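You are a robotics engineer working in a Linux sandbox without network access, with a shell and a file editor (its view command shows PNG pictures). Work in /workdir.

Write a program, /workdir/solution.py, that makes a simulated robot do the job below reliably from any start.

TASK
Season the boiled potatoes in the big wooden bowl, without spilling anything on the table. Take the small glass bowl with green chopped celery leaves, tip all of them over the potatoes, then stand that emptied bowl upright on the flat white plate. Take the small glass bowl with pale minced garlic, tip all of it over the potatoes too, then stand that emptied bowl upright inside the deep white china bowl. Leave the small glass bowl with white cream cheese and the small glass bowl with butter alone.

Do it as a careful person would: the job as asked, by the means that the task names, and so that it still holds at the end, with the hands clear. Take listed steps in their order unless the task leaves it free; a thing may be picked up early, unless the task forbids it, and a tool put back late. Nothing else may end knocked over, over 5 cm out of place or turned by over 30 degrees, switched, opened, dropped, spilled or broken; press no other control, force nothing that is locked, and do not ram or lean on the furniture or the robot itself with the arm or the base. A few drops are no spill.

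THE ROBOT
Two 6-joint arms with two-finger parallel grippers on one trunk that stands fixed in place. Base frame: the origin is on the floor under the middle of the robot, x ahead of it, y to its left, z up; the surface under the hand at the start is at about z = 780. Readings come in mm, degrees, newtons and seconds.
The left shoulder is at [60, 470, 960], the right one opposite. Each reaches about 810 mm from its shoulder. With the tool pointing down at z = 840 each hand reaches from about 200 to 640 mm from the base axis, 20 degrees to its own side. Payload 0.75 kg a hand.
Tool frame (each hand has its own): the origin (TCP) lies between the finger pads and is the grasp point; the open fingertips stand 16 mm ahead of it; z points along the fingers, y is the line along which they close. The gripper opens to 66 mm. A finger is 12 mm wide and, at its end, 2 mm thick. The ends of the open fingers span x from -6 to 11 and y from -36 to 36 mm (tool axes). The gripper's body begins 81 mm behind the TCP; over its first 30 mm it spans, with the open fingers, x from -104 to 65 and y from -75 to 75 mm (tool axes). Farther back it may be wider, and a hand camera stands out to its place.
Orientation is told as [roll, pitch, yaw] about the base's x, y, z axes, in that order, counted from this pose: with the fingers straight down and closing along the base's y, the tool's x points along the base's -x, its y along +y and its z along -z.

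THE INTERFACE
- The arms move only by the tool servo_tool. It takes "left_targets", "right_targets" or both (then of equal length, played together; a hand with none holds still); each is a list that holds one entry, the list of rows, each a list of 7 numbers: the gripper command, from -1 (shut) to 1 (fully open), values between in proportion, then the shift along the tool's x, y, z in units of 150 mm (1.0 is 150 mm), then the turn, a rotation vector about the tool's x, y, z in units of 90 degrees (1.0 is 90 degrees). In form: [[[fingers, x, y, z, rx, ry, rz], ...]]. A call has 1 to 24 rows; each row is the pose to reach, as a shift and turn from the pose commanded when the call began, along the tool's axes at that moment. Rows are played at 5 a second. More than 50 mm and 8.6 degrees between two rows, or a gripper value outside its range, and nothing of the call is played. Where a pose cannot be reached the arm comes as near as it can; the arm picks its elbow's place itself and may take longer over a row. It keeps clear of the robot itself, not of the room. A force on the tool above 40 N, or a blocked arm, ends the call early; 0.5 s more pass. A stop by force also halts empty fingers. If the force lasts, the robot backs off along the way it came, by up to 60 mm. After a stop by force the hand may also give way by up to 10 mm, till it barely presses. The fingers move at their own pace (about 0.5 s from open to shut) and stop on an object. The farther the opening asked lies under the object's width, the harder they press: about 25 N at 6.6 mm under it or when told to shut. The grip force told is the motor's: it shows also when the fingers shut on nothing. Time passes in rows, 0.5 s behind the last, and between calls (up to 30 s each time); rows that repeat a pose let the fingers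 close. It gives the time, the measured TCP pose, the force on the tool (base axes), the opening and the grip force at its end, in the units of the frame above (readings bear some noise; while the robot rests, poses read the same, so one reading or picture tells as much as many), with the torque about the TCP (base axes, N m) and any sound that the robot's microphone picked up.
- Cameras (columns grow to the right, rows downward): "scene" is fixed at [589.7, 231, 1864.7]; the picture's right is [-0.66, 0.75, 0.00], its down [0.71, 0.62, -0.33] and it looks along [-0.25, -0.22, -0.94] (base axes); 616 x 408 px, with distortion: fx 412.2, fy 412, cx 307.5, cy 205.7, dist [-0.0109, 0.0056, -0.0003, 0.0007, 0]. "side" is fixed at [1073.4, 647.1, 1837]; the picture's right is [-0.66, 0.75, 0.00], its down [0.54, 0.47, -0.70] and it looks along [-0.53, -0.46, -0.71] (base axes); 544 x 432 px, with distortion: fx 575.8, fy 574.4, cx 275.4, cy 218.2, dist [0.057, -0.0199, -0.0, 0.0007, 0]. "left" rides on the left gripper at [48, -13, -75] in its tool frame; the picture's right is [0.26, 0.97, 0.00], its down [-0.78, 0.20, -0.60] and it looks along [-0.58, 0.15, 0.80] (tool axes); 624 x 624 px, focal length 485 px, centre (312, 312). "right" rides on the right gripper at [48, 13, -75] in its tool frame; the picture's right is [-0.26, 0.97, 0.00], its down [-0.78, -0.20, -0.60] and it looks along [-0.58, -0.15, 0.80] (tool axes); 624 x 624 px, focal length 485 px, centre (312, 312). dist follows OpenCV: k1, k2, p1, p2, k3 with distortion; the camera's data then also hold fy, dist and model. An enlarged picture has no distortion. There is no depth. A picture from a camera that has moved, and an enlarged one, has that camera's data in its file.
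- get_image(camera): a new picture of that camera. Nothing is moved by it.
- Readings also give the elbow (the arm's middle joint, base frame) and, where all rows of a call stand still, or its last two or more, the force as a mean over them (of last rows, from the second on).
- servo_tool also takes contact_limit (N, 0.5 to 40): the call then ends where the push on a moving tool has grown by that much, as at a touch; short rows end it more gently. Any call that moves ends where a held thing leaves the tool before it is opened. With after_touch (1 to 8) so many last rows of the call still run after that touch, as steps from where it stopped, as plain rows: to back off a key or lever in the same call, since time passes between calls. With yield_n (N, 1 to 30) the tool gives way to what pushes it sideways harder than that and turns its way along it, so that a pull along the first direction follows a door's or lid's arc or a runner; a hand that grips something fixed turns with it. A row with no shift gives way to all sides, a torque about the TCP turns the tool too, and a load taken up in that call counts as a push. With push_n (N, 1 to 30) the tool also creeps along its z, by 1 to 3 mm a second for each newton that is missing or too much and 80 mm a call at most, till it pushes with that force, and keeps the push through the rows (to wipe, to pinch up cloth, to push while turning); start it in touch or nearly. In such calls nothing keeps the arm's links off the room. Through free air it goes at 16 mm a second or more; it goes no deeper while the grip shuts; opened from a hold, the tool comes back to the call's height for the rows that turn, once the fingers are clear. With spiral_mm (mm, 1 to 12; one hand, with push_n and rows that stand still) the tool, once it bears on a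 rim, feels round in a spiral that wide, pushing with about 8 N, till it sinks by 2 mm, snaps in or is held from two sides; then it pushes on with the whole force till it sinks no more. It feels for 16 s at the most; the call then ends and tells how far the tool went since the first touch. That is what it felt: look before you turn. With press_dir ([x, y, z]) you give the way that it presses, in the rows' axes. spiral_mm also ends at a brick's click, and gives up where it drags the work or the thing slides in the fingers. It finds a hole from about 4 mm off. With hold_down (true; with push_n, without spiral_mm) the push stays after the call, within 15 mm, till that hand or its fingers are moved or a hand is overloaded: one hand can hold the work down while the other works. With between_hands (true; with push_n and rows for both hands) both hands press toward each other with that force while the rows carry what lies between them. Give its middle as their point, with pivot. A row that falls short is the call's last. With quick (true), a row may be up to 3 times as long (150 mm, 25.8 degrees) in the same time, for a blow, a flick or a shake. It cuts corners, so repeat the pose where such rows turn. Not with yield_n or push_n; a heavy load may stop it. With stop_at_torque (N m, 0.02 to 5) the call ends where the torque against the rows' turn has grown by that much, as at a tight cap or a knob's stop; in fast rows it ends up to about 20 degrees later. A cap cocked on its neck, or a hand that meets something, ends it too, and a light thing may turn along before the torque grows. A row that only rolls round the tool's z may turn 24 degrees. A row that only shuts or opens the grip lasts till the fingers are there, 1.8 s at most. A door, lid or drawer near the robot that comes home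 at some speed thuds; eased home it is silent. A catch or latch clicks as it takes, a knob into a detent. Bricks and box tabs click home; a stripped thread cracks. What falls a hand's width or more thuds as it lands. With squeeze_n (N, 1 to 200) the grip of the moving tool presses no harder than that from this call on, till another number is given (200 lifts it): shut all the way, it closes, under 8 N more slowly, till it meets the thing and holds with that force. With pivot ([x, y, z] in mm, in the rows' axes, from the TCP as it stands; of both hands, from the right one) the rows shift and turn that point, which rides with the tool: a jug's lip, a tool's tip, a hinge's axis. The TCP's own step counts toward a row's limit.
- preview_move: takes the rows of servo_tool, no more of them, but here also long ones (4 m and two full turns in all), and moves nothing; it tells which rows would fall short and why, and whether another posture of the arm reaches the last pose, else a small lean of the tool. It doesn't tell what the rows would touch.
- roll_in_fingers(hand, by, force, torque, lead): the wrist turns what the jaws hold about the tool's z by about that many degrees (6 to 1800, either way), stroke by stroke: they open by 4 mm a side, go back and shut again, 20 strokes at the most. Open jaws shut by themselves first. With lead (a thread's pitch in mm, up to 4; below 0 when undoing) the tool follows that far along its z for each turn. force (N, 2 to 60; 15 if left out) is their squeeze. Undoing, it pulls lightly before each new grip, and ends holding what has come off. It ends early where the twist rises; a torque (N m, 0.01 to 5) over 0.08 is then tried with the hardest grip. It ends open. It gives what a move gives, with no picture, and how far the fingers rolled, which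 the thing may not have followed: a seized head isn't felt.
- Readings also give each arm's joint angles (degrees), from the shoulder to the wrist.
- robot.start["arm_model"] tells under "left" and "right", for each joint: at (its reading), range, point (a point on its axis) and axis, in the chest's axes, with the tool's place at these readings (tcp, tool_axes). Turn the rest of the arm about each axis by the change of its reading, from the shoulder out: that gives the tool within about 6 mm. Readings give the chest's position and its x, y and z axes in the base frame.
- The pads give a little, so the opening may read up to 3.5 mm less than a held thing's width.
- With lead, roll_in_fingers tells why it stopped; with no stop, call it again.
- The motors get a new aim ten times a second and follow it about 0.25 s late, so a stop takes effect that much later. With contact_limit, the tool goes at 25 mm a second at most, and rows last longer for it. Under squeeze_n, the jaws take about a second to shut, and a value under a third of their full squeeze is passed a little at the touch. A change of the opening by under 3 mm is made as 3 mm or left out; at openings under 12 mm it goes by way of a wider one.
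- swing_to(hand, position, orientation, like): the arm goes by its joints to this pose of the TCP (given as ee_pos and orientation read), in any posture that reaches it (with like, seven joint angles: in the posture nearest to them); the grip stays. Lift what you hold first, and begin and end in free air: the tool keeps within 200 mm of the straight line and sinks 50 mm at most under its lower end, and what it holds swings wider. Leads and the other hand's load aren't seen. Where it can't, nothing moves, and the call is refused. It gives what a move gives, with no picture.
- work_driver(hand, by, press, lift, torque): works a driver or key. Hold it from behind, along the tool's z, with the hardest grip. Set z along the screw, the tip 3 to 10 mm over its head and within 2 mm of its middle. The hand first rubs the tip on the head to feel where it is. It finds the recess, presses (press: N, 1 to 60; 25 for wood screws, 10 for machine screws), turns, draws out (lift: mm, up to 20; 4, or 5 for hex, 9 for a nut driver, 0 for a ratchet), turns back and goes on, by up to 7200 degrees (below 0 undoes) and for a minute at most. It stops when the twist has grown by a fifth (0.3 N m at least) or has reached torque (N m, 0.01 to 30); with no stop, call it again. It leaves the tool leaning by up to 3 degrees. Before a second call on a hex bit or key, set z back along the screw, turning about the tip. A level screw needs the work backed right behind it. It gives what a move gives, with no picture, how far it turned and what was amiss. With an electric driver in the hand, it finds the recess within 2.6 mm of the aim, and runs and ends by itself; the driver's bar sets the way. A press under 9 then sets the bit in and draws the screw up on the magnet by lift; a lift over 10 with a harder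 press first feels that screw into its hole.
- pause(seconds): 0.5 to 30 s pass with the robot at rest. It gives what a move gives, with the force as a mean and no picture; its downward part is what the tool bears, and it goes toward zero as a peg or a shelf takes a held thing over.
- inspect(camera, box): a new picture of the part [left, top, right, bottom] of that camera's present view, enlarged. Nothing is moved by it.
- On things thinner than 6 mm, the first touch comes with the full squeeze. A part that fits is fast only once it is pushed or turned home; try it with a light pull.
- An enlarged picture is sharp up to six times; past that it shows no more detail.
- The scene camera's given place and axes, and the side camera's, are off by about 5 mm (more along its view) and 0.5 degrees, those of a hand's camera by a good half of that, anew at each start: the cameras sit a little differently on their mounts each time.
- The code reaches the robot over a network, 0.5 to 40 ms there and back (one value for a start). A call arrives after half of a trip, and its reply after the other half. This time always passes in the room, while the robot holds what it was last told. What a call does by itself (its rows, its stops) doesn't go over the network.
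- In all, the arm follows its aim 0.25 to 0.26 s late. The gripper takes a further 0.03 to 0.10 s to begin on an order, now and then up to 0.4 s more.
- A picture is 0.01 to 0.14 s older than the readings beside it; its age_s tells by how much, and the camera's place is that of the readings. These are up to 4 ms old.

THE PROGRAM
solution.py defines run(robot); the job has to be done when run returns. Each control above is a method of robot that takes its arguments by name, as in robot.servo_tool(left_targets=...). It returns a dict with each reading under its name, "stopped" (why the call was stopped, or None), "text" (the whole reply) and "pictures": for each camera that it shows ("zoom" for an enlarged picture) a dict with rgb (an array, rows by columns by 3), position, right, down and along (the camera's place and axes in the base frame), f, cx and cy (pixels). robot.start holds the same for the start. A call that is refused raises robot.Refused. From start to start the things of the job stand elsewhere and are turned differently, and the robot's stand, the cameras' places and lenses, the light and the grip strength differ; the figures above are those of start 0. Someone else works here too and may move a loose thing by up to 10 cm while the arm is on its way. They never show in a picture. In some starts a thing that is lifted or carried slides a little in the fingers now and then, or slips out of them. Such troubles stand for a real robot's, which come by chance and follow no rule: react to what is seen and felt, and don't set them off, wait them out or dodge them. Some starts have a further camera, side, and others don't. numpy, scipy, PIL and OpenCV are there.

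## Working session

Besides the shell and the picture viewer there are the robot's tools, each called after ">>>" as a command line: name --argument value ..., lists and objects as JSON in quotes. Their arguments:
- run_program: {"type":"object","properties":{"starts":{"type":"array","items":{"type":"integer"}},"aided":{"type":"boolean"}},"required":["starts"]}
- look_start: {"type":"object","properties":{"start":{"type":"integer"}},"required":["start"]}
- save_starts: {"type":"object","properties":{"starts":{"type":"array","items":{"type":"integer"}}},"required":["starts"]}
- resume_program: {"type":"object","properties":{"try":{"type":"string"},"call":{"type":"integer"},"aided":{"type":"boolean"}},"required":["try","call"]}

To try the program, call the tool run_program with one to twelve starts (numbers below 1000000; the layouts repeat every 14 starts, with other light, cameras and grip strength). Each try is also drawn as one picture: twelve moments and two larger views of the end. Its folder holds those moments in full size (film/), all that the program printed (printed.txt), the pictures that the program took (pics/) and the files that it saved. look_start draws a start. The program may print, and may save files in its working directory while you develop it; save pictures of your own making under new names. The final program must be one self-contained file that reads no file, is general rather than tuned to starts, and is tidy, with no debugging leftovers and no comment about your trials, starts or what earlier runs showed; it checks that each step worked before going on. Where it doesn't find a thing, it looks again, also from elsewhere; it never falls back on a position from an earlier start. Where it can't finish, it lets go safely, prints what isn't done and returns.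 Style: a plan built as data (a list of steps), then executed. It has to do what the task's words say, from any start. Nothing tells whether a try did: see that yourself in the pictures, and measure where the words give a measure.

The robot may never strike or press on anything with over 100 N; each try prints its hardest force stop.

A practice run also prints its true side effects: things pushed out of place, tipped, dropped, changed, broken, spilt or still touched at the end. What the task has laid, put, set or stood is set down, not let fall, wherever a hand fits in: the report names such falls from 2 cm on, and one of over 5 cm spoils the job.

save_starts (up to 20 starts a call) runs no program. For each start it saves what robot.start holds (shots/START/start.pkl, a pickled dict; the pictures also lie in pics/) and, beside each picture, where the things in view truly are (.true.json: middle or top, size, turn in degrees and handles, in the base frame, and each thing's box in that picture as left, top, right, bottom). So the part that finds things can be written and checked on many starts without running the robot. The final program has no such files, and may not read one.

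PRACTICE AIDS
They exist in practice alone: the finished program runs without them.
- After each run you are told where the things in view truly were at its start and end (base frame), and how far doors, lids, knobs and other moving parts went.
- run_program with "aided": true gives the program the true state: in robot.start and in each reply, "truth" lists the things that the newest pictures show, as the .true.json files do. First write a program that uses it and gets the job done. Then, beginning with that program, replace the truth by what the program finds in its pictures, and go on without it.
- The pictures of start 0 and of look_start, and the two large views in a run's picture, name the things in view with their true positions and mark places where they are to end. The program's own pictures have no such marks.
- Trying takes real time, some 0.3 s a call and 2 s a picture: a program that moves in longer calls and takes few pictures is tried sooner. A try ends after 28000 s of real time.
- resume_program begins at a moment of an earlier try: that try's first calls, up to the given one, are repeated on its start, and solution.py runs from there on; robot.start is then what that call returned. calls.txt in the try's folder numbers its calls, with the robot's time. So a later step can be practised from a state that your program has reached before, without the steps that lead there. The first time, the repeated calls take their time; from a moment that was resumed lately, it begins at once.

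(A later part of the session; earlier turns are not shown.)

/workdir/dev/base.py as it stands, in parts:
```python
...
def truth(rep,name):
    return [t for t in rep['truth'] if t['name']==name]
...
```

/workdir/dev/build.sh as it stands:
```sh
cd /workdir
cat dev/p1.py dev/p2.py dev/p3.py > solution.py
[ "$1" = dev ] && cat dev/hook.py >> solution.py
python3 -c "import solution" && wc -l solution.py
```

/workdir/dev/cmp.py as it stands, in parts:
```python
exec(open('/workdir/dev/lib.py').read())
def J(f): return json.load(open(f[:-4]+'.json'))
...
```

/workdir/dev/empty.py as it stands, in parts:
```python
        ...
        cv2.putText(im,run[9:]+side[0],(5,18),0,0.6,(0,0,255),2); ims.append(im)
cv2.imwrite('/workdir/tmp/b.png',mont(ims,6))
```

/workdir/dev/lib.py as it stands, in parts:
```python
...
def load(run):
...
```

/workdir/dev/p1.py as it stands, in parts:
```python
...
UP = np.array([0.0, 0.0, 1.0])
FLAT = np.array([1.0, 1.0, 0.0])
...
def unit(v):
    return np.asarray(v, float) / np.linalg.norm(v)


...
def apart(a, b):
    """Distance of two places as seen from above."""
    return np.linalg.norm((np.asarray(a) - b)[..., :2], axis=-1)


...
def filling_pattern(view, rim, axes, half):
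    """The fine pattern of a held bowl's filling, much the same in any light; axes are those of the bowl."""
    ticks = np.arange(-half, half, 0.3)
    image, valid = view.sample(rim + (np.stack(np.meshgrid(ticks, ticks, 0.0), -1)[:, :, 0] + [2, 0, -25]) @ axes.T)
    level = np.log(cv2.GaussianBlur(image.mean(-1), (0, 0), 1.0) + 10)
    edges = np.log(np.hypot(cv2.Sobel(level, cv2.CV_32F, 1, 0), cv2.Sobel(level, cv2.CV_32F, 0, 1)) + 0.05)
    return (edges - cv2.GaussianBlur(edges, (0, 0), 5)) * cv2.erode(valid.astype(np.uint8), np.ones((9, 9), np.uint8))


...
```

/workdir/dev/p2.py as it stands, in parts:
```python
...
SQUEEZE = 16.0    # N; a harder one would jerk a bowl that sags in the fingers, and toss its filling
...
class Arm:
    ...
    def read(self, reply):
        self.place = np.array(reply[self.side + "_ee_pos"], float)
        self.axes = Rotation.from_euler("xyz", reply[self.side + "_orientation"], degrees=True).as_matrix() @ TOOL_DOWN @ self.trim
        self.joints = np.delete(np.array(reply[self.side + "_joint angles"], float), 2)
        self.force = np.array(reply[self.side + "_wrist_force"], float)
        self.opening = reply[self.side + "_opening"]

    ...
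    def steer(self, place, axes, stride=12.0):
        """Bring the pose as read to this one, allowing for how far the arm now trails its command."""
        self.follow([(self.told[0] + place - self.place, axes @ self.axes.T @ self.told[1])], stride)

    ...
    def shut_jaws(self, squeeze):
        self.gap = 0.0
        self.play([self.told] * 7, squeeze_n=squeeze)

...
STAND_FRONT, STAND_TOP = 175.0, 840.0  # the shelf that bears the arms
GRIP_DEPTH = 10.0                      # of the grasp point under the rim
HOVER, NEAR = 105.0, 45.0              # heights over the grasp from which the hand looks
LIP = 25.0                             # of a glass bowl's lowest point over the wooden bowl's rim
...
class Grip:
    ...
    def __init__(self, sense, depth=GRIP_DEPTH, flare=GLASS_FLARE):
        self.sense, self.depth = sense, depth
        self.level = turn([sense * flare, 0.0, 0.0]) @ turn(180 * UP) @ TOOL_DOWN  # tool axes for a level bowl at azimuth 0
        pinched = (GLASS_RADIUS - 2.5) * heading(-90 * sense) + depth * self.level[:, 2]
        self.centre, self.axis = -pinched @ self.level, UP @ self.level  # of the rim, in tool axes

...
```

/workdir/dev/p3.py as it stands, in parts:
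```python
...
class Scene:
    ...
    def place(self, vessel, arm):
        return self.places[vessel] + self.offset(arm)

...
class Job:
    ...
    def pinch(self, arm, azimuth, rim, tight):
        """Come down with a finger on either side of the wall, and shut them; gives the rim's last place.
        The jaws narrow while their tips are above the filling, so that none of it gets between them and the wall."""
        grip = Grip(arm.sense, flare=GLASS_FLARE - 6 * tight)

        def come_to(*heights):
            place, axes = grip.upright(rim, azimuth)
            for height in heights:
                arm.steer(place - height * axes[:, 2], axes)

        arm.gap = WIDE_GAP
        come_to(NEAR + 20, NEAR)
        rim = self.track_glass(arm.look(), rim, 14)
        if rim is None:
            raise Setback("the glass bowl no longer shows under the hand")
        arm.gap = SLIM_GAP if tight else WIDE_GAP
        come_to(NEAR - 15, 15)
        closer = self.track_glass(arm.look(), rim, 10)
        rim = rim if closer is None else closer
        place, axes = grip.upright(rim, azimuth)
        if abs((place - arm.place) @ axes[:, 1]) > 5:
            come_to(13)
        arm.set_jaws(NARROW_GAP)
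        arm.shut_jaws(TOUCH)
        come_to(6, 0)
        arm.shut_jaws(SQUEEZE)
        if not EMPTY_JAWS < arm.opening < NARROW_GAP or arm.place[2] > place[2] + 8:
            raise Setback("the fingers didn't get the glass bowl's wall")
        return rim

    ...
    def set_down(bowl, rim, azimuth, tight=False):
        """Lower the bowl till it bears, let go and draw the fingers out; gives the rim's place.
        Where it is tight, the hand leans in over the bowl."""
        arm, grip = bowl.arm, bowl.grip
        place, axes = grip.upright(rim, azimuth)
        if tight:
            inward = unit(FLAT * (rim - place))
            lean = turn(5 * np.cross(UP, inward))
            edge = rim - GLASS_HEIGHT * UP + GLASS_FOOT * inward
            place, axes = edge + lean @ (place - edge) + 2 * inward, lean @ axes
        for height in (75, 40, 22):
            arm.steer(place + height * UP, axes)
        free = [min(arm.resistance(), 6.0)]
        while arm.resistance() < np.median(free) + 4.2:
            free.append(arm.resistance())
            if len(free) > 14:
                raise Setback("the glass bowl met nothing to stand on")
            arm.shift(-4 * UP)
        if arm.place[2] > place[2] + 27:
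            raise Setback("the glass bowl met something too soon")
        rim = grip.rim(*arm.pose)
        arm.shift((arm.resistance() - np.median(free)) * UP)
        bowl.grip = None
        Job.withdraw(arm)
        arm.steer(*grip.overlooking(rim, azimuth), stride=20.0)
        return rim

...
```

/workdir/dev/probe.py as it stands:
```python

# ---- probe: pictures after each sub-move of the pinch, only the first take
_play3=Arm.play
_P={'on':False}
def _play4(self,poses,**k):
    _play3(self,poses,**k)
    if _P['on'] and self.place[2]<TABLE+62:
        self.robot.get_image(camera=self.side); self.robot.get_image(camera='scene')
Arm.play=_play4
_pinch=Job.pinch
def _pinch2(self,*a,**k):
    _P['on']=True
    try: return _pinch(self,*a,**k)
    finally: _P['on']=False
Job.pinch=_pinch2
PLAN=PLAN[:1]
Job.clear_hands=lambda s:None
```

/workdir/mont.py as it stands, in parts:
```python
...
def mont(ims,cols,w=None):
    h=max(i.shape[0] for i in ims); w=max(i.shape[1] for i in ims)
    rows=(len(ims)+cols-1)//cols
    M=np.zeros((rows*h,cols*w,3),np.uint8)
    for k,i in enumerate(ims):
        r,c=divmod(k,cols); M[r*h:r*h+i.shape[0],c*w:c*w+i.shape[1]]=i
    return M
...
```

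```bash
cd /workdir && cat dev/lib.py | head -40; cat > dev/probeh.py <<'E'
exec(open('/workdir/dev/lib.py').read())
ims=[]
N=int(sys.argv[1])
for run in sys.argv[2:]:
    D=load(run)
    S=[o for o in D.values() if o.cam in('right','left')]
    for o in S[-N-1:-1]:
        I=np.asarray(o.pic['rgb'])[20:400,60:500]
        im=(255*(I/255.)**0.8).astype(np.uint8)[:,:,::-1].copy()
        im=cv2.resize(im,None,fx=0.85,fy=0.85,interpolation=cv2.INTER_AREA)
        cv2.putText(im,run[9:]+' '+str(o.n),(5,18),0,0.6,(0,0,255),2); ims.append(im)
cv2.imwrite('/workdir/tmp/b.png',mont(ims,N))
E
python3 dev/probeh.py 5 060_start50 060_start52 060_start54 060_start59
```

```text
import pickle,time,glob,sys,json,types
sys.path.insert(0,'/workdir')
exec(open('/workdir/dev/p1.py').read()+open('/workdir/dev/p2.py').read())
from mont import mont
np.set_printoptions(suppress=True,linewidth=200,precision=1)
import re
def load(run):
    D={}
    L=open(f'/workdir/runs/{run}/log.txt').read().split('\n')
    sh={s:np.array([float(x) for x in re.search(r'\[(.*)\]',l).group(1).split()]) for s,l in zip(('right','left'),L[:2])}
    for n,cam,p,png,rep,truth in pickle.load(open(f'/workdir/runs/{run}/pics.pkl','rb')):
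        p=dict(p,rgb=cv2.imdecode(png,1)); o=types.SimpleNamespace(n=n,cam=cam,pic=p,rep=rep,truth=truth,shift=sh.get(cam,np.zeros(3)))
        if cam in sh:
            o.place=np.array(rep[cam+'_ee_pos']); o.axes=Rotation.from_euler('xyz',rep[cam+'_orientation'],degrees=True).as_matrix()@TOOL_DOWN; o.gap=rep[cam+'_opening']; o.sense=1 if cam=='right' else -1
        D[n]=o
    return D
def draw(im,v,c,ax,r,col=(0,255,0)):
    for u in v.project(c+r*spokes(ax,90)): cv2.circle(im,tuple(int(x) for x in np.clip(u,-5,2000)),1,col,-1)
def bgr(o): return np.ascontiguousarray(o.pic['rgb'][:,:,::-1])
```

View /workdir/tmp/b.png

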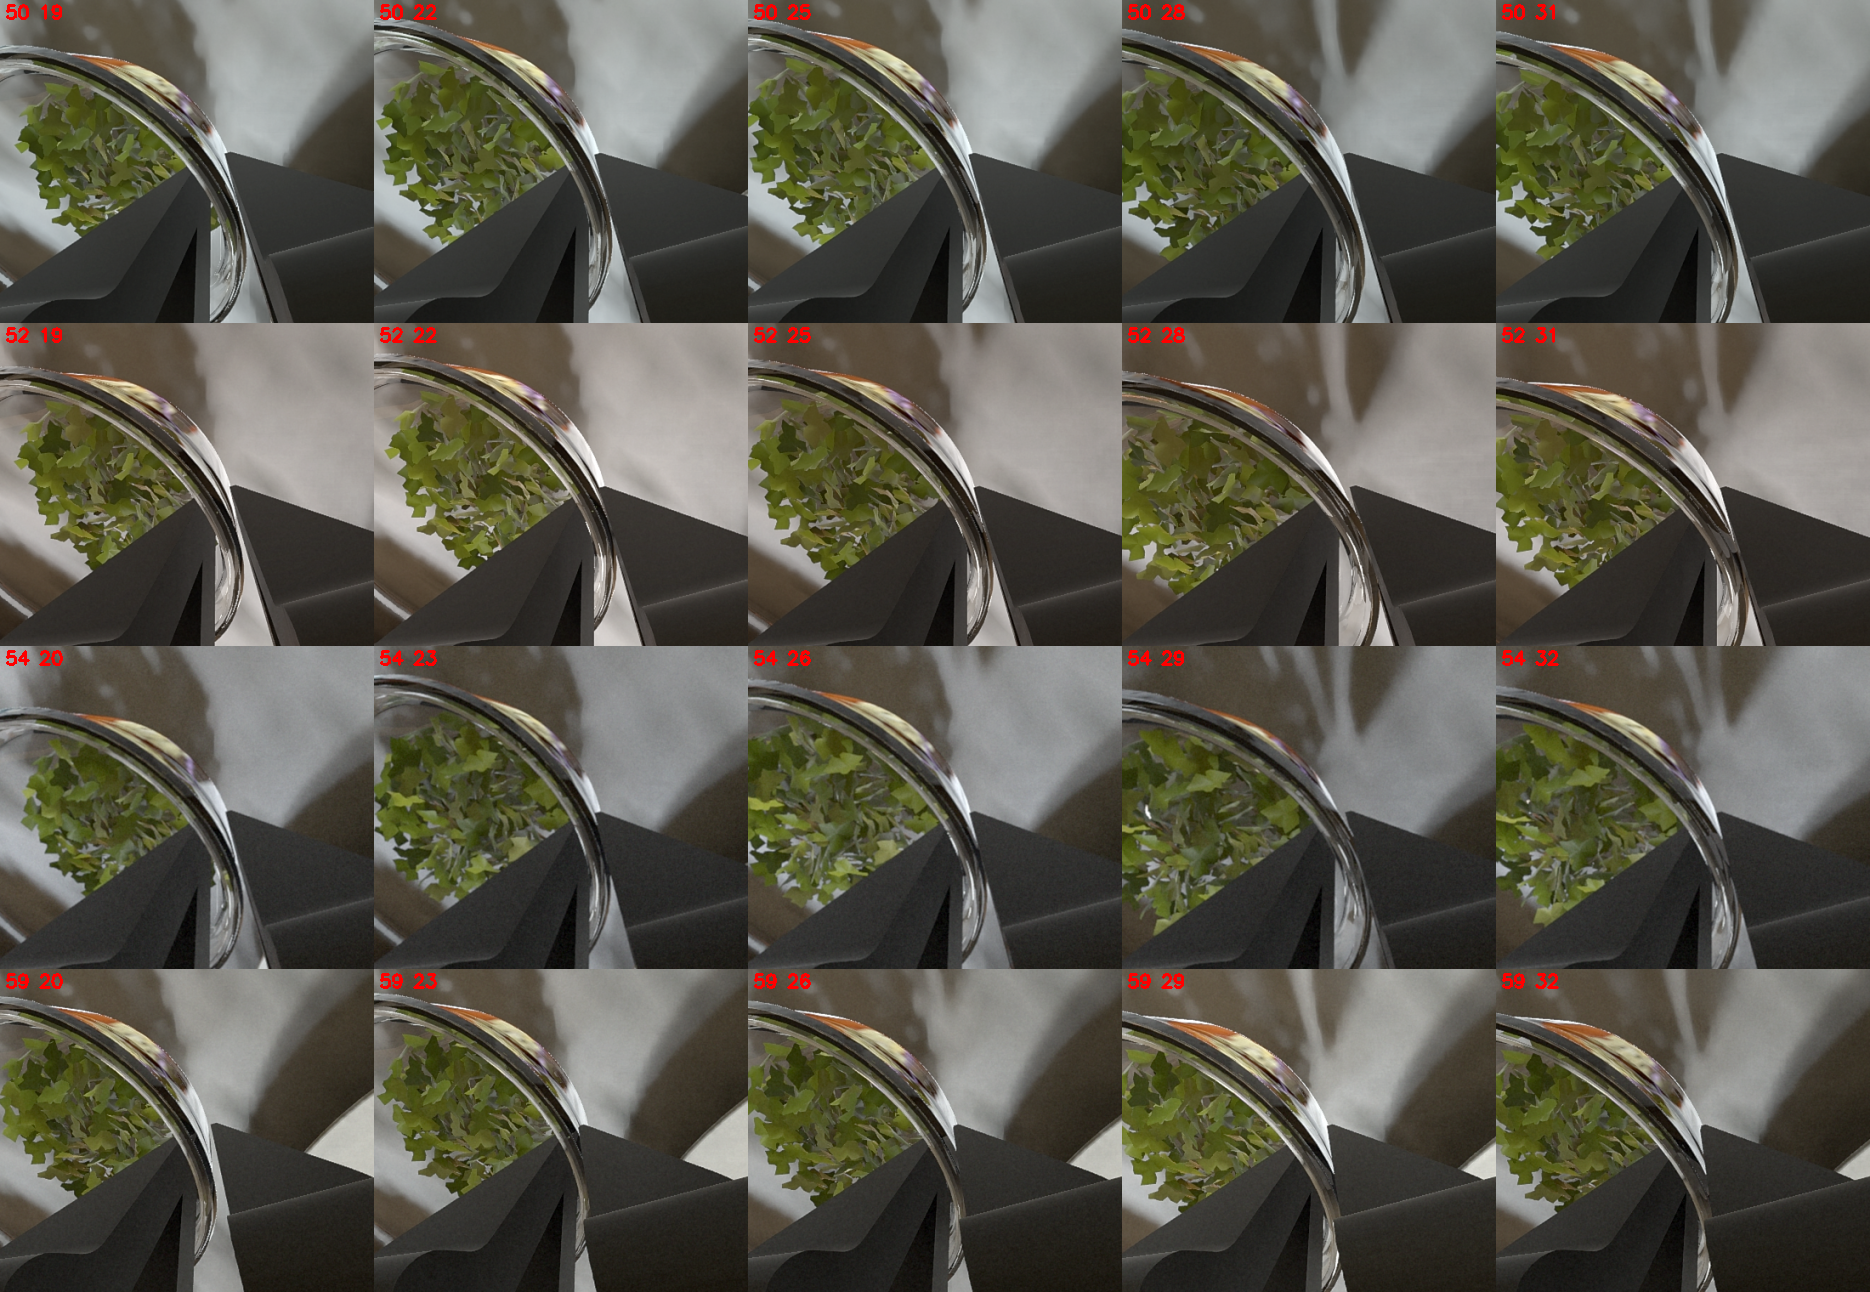

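```bash
cd /workdir && cat > dev/tang.py <<'E'
exec(open('/workdir/dev/lib.py').read())
for run in sys.argv[1:]:
    D=load(run); L=open(f'/workdir/runs/{run}/log.txt').read().split('\n')
    fits=[np.array([float(x) for x in re.search(r'\[([^\]]*)\]',l).group(1).split()]) for l in L if 'fit_glass' in l]
    S=[o for o in D.values() if o.cam in('right','left')]
    out=[]
    for o in S[-6:]:
        g=min([t for t in o.truth if t['name']=='small glass bowl'],key=lambda t:apart(np.array(t['centre']),o.place))
        c=(fits[-1]-o.place)@o.axes
        out.append('x%.1f y%.1f d%.1f g%.1f %s t%s y%s'%(c[0],c[1],fits[-1][2]-o.place[2],o.gap,np.array(g['centre'][:2],int),g['tilt'],g.get('turn',g.get('yaw'))))
    print(run,'toolx',S[-1].axes[:,0]); print('   '+'\n   '.join(out[0::2]+out[-1:]))
E
python3 dev/tang.py 060_start50 060_start52 060_start54 060_start59; python3 - <<'E'
exec(open('/workdir/dev/lib.py').read())
D=load('060_start50'); o=list(D.values())[-1]; print(o.truth[0])
E
```

```text
060_start50 toolx [ 0.6 -0.8  0. ]
   x-1.0 y-38.5 d-2.8 g6.1 [ 600 -180] t0 y-90.0
   x1.0 y-36.5 d-0.4 g4.1 [ 604 -181] t0 y-97.0
   x0.1 y-35.2 d7.7 g3.7 [ 606 -180] t2 y-97.0
   x0.1 y-35.2 d7.7 g3.7 [ 606 -180] t2 y-97.0
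060_start52 toolx [ 0.6 -0.8 -0.1]
   x-0.6 y-35.3 d-6.5 g6.1 [ 600 -230] t0 y-90.0
   x0.1 y-35.1 d-1.4 g4.2 [ 601 -231] t2 y-93.0
   x-0.1 y-35.4 d7.0 g3.4 [ 600 -230] t4 y-90.0
   x-0.1 y-35.4 d7.0 g3.4 [ 600 -230] t4 y-90.0
060_start54 toolx [ 0.6 -0.8 -0.1]
   x-1.0 y-38.2 d-5.0 g6.0 [ 550 -230] t0 y-91.0
   x0.3 y-37.8 d-0.3 g4.1 [ 554 -233] t3 y-101.0
   x-1.3 y-36.3 d7.4 g3.4 [ 556 -233] t6 y-104.0
   x-1.3 y-36.3 d7.4 g3.4 [ 556 -233] t6 y-104.0
060_start59 toolx [ 0.6 -0.8  0. ]
   x-0.6 y-38.7 d-5.0 g6.1 [ 549 -231] t0 y-92.0
   x-0.7 y-37.6 d1.1 g3.1 [ 550 -231] t2 y-92.0
   x-0.3 y-35.8 d7.6 g2.6 [ 551 -230] t1 y-92.0
   x-0.3 y-35.8 d7.6 g2.6 [ 551 -230] t1 y-92.0
{'name': 'small glass bowl', 'centre': [606.0, -180.0, 801.0], 'size': [87.0, 87.0, 42.0], 'yaw': -97.0, 'tilt': 2, 'foot_top_z': [779.0, 824.0]}
```

```bash
cd /workdir && python3 - <<'E'
p=open('dev/p1.py').read()
p=p.replace("[:, :, 0] + [2, 0, -25]) @ axes.T)","[:, :, 0] - 25 * UP) @ axes.T)")
open('dev/p1.py','w').write(p)
p=open('dev/p2.py').read()
p=p.replace('''GRIP_DEPTH = 10.0                      # of the grasp point under the rim
''','''PAD = np.array([2.0, 0.0, 0.0])        # middle of the finger pads, in tool axes
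GRIP_DEPTH = 10.0                      # of the grasp point under the rim
''')
p=p.replace("self.centre, self.axis = -pinched @ self.level, UP @ self.level","self.centre, self.axis = PAD - pinched @ self.level, UP @ self.level")
open('dev/p2.py','w').write(p)
p=open('dev/p3.py').read()
p=p.replace('''        The jaws narrow while their tips are above the filling, so that none of it gets between them and the wall."""''','''        The jaws close lightly while their tips are above the filling, so that none of it gets between them and
        the wall. Then they glide down the wall, bearing inward so that their drag doesn't tip the bowl."""''')
p=p.replace('''        come_to(6, 0)
        arm.shut_jaws(SQUEEZE)
''','''        inward = unit(FLAT * (rim - place))
        for height, press in ((6, 1.5), (-2, 3.0)):
            arm.steer(place - height * axes[:, 2] + press * inward, axes)
        arm.shut_jaws(SQUEEZE)
''')
open('dev/p3.py','w').write(p)
E
sh dev/build.sh dev && cat dev/probe.py >> solution.py && python3 -c "import solution"
```

```text
1172 solution.py
```

>>> run_program --starts '[50,52,54,55]' --aided true

```text
start 50: the program ran to its end; ended at 32 s after 33 calls; force stops 0; side effects: herb bowl is still touched; picture: runs/061_start50/film.png
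truly, at the start (base frame, mm): small glass bowl middle [600.0, -180.0, 801.0], turned -90.0 degrees; wooden bowl middle [580.0, 50.0, 822.0], turned -90.0 degrees; side plate middle [445.0, -190.0, 790.0], turned -90.0 degrees; small glass bowl middle [593.0, 293.0, 801.0], turned -13.0 degrees; serving dish middle [410.0, 364.0, 814.0], turned 73.0 degrees; serving spoon middle [484.0, 46.0, 845.0], turned -134.0 degrees; potato piece middle [507.0, 61.0, 798.0], turned -89.0 degrees; potato piece middle [521.0, 75.0, 795.0], turned -89.0 degrees; potato piece middle [531.0, 47.0, 815.0], turned -97.0 degrees; potato piece middle [537.0, -10.0, 800.0], turned -90.0 degrees; potato piece middle [570.0, 95.0, 814.0], turned -86.0 degrees; potato piece middle [523.0, 30.0, 798.0], turned -93.0 degrees; potato piece middle [554.0, -25.0, 801.0], turned -92.0 degrees; potato piece middle [552.0, 74.0, 797.0], turned -91.0 degrees; potato piece middle [559.0, 10.0, 814.0], turned -89.0 degrees; potato piece middle [563.0, 50.0, 811.0], turned -85.0 degrees
truly, at the end (base frame, mm): small glass bowl middle [607.0, -175.0, 801.0], turned -89.0 degrees; wooden bowl middle [580.0, 50.0, 822.0], turned -90.0 degrees; side plate middle [445.0, -190.0, 790.0], turned -90.0 degrees; small glass bowl middle [593.0, 293.0, 801.0], turned -13.0 degrees; serving dish middle [410.0, 364.0, 814.0], turned 73.0 degrees; potato piece middle [589.0, -43.0, 807.0], turned -90.0 degrees; potato piece middle [598.0, -31.0, 802.0], turned -95.0 degrees; potato piece middle [554.0, -25.0, 801.0], turned -92.0 degrees; potato piece middle [570.0, -16.0, 793.0], turned -90.0 degrees; potato piece middle [619.0, -18.0, 796.0], turned -100.0 degrees; potato piece middle [581.0, -11.0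, 814.0], turned -83.0 degrees; potato piece middle [637.0, -18.0, 812.0], turned -89.0 degrees; potato piece middle [537.0, -10.0, 800.0], turned -90.0 degrees; potato piece middle [606.0, -9.0, 816.0], turned -80.0 degrees; potato piece middle [598.0, -6.0, 794.0], turned -104.0 degrees; potato piece middle [634.0, 1.0, 797.0], turned -70.0 degrees
Both bowls are emptied over the potatoes and stand in their places.

start 52: the program ran to its end; ended at 33 s after 33 calls; force stops 0; side effects: herb bowl is still touched; picture: runs/061_start52/film.png
truly, at the start (base frame, mm): small glass bowl middle [600.0, -230.0, 801.0], turned -90.0 degrees; wooden bowl middle [580.0, 0.0, 822.0], turned -90.0 degrees; side plate middle [426.0, -287.0, 790.0], turned -102.0 degrees; small glass bowl middle [584.0, 313.0, 801.0], turned 74.0 degrees; serving dish middle [417.0, 321.0, 814.0], turned 1.0 degrees; serving spoon middle [484.0, -4.0, 845.0], turned -134.0 degrees; potato piece middle [507.0, 11.0, 798.0], turned -89.0 degrees; potato piece middle [522.0, -20.0, 798.0], turned -93.0 degrees; potato piece middle [531.0, -3.0, 815.0], turned -97.0 degrees; potato piece middle [537.0, -60.0, 800.0], turned -90.0 degrees; potato piece middle [559.0, -40.0, 814.0], turned -89.0 degrees; potato piece middle [554.0, -75.0, 801.0], turned -92.0 degrees; potato piece middle [544.0, -38.0, 794.0], turned -98.0 degrees; potato piece middle [521.0, 25.0, 795.0], turned -89.0 degrees; potato piece middle [548.0, -22.0, 794.0], turned -89.0 degrees; potato piece middle [563.0, 0.0, 811.0], turned -85.0 degrees
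truly, at the end (base frame, mm): small glass bowl middle [603.0, -228.0, 802.0], turned -88.0 degrees; wooden bowl middle [580.0, 0.0, 822.0], turned -90.0 degrees; side plate middle [426.0, -287.0, 790.0], turned -102.0 degrees; small glass bowl middle [584.0, 313.0, 801.0], turned 74.0 degrees; serving dish middle [417.0, 321.0, 814.0], turned 1.0 degrees; potato piece middle [589.0, -93.0, 807.0], turned -90.0 degrees; potato piece middle [598.0, -81.0, 802.0], turned -95.0 degrees; potato piece middle [554.0, -75.0, 801.0], turned -92.0 degrees; potato piece middle [570.0, -66.0, 793.0], turned -90.0 degrees; potato piece middle [619.0, -68.0, 796.0], turned -100.0 degrees; potato piece middle [581.0, -61.0, 814.0], turned -83.0 degrees; potato piece middle [637.0, -68.0, 812.0], turned -89.0 degrees; potato piece middle [537.0, -60.0, 800.0], turned -90.0 degrees; potato piece middle [606.0, -59.0, 816.0], turned -80.0 degrees; potato piece middle [598.0, -56.0, 794.0], turned -104.0 degrees; potato piece middle [559.0, -40.0, 814.0], turned -89.0 degrees
Both bowls are emptied over the potatoes and stand in their places.

start 54: the program ran to its end; ended at 32 s after 34 calls; force stops 0; side effects: herb bowl is still touched; picture: runs/061_start54/film.png
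truly, at the start (base frame, mm): small glass bowl middle [550.0, -230.0, 801.0], turned -90.0 degrees; wooden bowl middle [530.0, 0.0, 822.0], turned -90.0 degrees; side plate middle [395.0, -240.0, 790.0], turned -90.0 degrees; small glass bowl middle [540.0, 230.0, 801.0], turned -90.0 degrees; serving dish middle [402.0, 280.0, 814.0], turned -88.0 degrees; serving spoon middle [434.0, -4.0, 845.0], turned -134.0 degrees; potato piece middle [457.0, 11.0, 798.0], turned -89.0 degrees; potato piece middle [471.0, 25.0, 795.0], turned -89.0 degrees; potato piece middle [481.0, -2.0, 815.0], turned -97.0 degrees; potato piece middle [520.0, 45.0, 814.0], turned -86.0 degrees; potato piece middle [473.0, -19.0, 798.0], turned -93.0 degrees; potato piece middle [502.0, 24.0, 797.0], turned -91.0 degrees; potato piece middle [513.0, 0.0, 811.0], turned -85.0 degrees; potato piece middle [509.0, -40.0, 814.0], turned -89.0 degrees; potato piece middle [534.0, 22.0, 809.0], turned -97.0 degrees; potato piece middle [498.0, -21.0, 794.0], turned -89.0 degrees
truly, at the end (base frame, mm): small glass bowl middle [559.0, -229.0, 802.0], turned -94.0 degrees; wooden bowl middle [530.0, 0.0, 822.0], turned -90.0 degrees; side plate middle [395.0, -240.0, 790.0], turned -90.0 degrees; small glass bowl middle [540.0, 230.0, 801.0], turned -90.0 degrees; serving dish middle [402.0, 280.0, 814.0], turned -88.0 degrees; potato piece middle [539.0, -93.0, 807.0], turned -90.0 degrees; potato piece middle [548.0, -81.0, 802.0], turned -95.0 degrees; potato piece middle [504.0, -75.0, 801.0], turned -92.0 degrees; potato piece middle [520.0, -66.0, 793.0], turned -90.0 degrees; potato piece middle [569.0, -68.0, 796.0], turned -99.0 degrees; potato piece middle [587.0, -68.0,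 812.0], turned -89.0 degrees; potato piece middle [531.0, -61.0, 814.0], turned -83.0 degrees; potato piece middle [556.0, -59.0, 816.0], turned -80.0 degrees; potato piece middle [487.0, -59.0, 800.0], turned -90.0 degrees; potato piece middle [519.0, -46.0, 793.0], turned -90.0 degrees; potato piece middle [584.0, -48.0, 797.0], turned -70.0 degrees
Both bowls are emptied over the potatoes and stand in their places.

start 55: the program ran to its end; ended at 30 s after 33 calls; force stops 0; side effects: herb bowl is still touched; picture: runs/061_start55/film.png
truly, at the start (base frame, mm): small glass bowl middle [600.0, -180.0, 801.0], turned -90.0 degrees; wooden bowl middle [580.0, 50.0, 822.0], turned -90.0 degrees; side plate middle [425.0, -238.0, 790.0], turned -100.0 degrees; small glass bowl middle [590.0, 264.0, 801.0], turned -170.0 degrees; serving dish middle [426.0, 400.0, 814.0], turned -78.0 degrees; serving spoon middle [484.0, 46.0, 845.0], turned -134.0 degrees; potato piece middle [507.0, 61.0, 798.0], turned -89.0 degrees; potato piece middle [531.0, 47.0, 815.0], turned -97.0 degrees; potato piece middle [521.0, 75.0, 795.0], turned -89.0 degrees; potato piece middle [523.0, 30.0, 798.0], turned -93.0 degrees; potato piece middle [570.0, 95.0, 814.0], turned -86.0 degrees; potato piece middle [552.0, 74.0, 797.0], turned -91.0 degrees; potato piece middle [563.0, 50.0, 811.0], turned -85.0 degrees; potato piece middle [559.0, 10.0, 814.0], turned -89.0 degrees; potato piece middle [584.0, 72.0, 809.0], turned -97.0 degrees; potato piece middle [537.0, -10.0, 800.0], turned -90.0 degrees
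truly, at the end (base frame, mm): small glass bowl middle [603.0, -179.0, 802.0], turned -88.0 degrees; wooden bowl middle [580.0, 50.0, 822.0], turned -90.0 degrees; side plate middle [425.0, -238.0, 790.0], turned -100.0 degrees; small glass bowl middle [590.0, 264.0, 801.0], turned -170.0 degrees; serving dish middle [426.0, 400.0, 814.0], turned -78.0 degrees; potato piece middle [589.0, -43.0, 807.0], turned -90.0 degrees; potato piece middle [598.0, -31.0, 802.0], turned -95.0 degrees; potato piece middle [554.0, -25.0, 801.0], turned -92.0 degrees; potato piece middle [581.0, -11.0, 814.0], turned -83.0 degrees; potato piece middle [537.0, -10.0, 800.0], turned -90.0 degrees; potato piece middle [637.0, -18.0, 812.0], turned -89.0 degrees; potato piece middle [606.0, -9.0, 816.0], turned -80.0 degrees; potato piece middle [598.0, -6.0, 794.0], turned -104.0 degrees; potato piece middle [559.0, 10.0, 814.0], turned -89.0 degrees; potato piece middle [590.0, 12.0, 814.0], turned -91.0 degrees; potato piece middle [634.0, 1.0, 797.0], turned -70.0 degrees
Both bowls are emptied over the potatoes and stand in their places.
```

```bash
cd /workdir && python3 dev/tang.py 061_start50 061_start52 061_start54 061_start55; python3 dev/probeh.py 5 061_start50 061_start52 061_start54 061_start55
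```

```text
061_start50 toolx [ 0.6 -0.8  0. ]
   x0.5 y-39.5 d-2.6 g6.1 [ 600 -180] t0 y-90.0
   x1.3 y-34.1 d-1.3 g3.7 [ 605 -178] t1 y-93.0
   x2.1 y-31.2 d8.1 g3.1 [ 607 -175] t2 y-89.0
   x2.1 y-31.2 d8.1 g3.1 [ 607 -175] t2 y-89.0
061_start52 toolx [ 0.6 -0.8 -0.1]
   x0.2 y-36.3 d-6.5 g6.1 [ 599 -231] t0 y-90.0
   x-0.0 y-34.0 d-0.8 g3.8 [ 602 -230] t3 y-90.0
   x0.8 y-31.5 d8.7 g3.0 [ 603 -228] t5 y-88.0
   x0.8 y-31.5 d8.7 g3.0 [ 603 -228] t5 y-88.0
061_start54 toolx [ 0.6 -0.8 -0.1]
   x1.7 y-39.1 d-3.4 g6.0 [ 549 -230] t0 y-88.0
   x1.2 y-37.9 d-0.1 g4.3 [ 553 -232] t1 y-93.0
   x-1.0 y-31.4 d8.5 g3.8 [ 559 -229] t3 y-94.0
   x-1.0 y-31.4 d8.5 g3.8 [ 559 -229] t3 y-94.0
061_start55 toolx [ 0.6 -0.8 -0. ]
   x2.1 y-36.2 d-5.4 g5.9 [ 600 -180] t0 y-90.0
   x2.2 y-35.0 d-1.2 g3.2 [ 602 -180] t1 y-90.0
   x2.2 y-34.5 d9.6 g2.5 [ 603 -179] t2 y-88.0
   x2.2 y-34.5 d9.6 g2.5 [ 603 -179] t2 y-88.0
```

View /workdir/tmp/b.png

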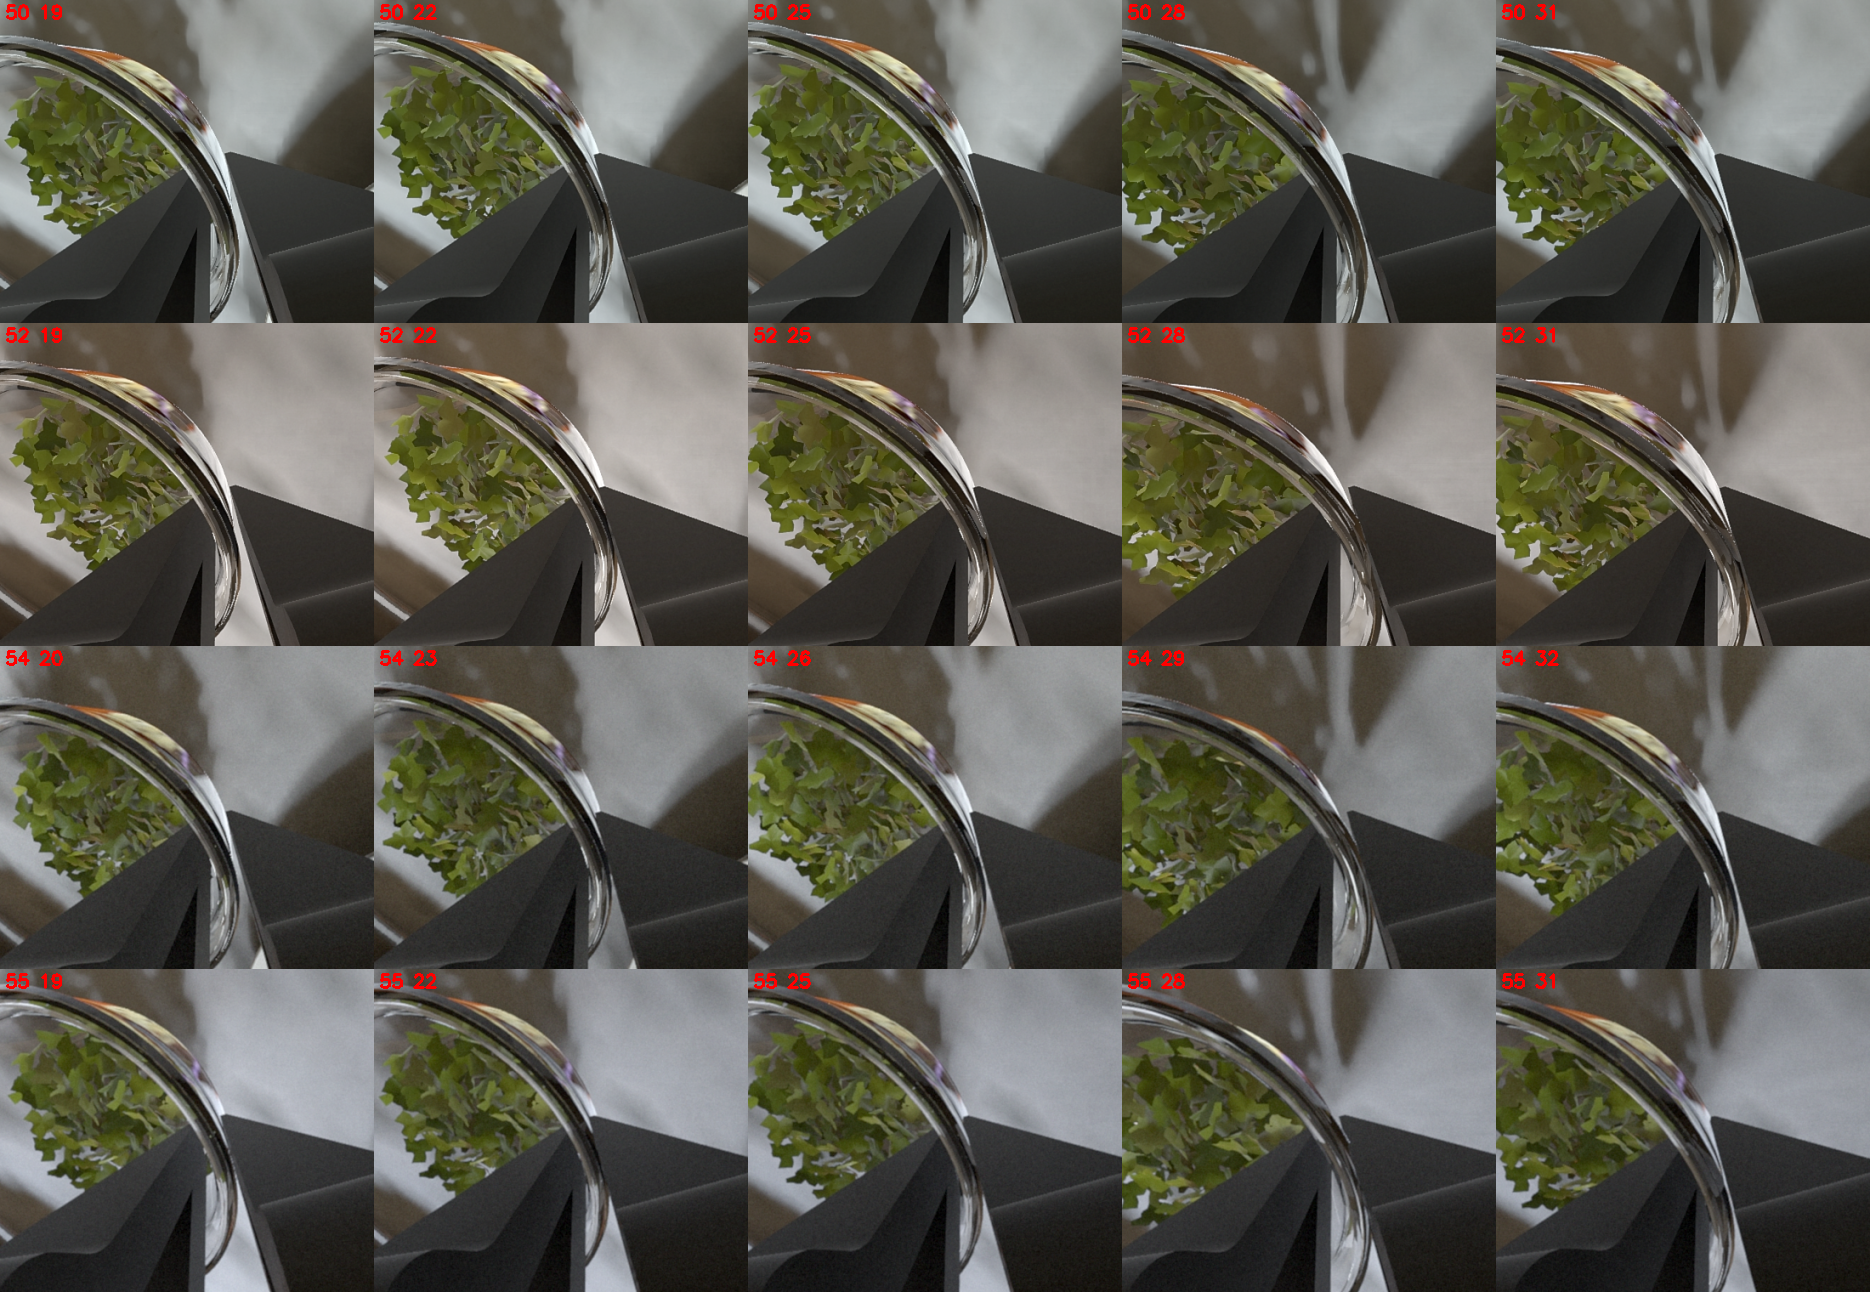

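```bash
cd /workdir; sh dev/build.sh dev
```

```text
1172 solution.py
```

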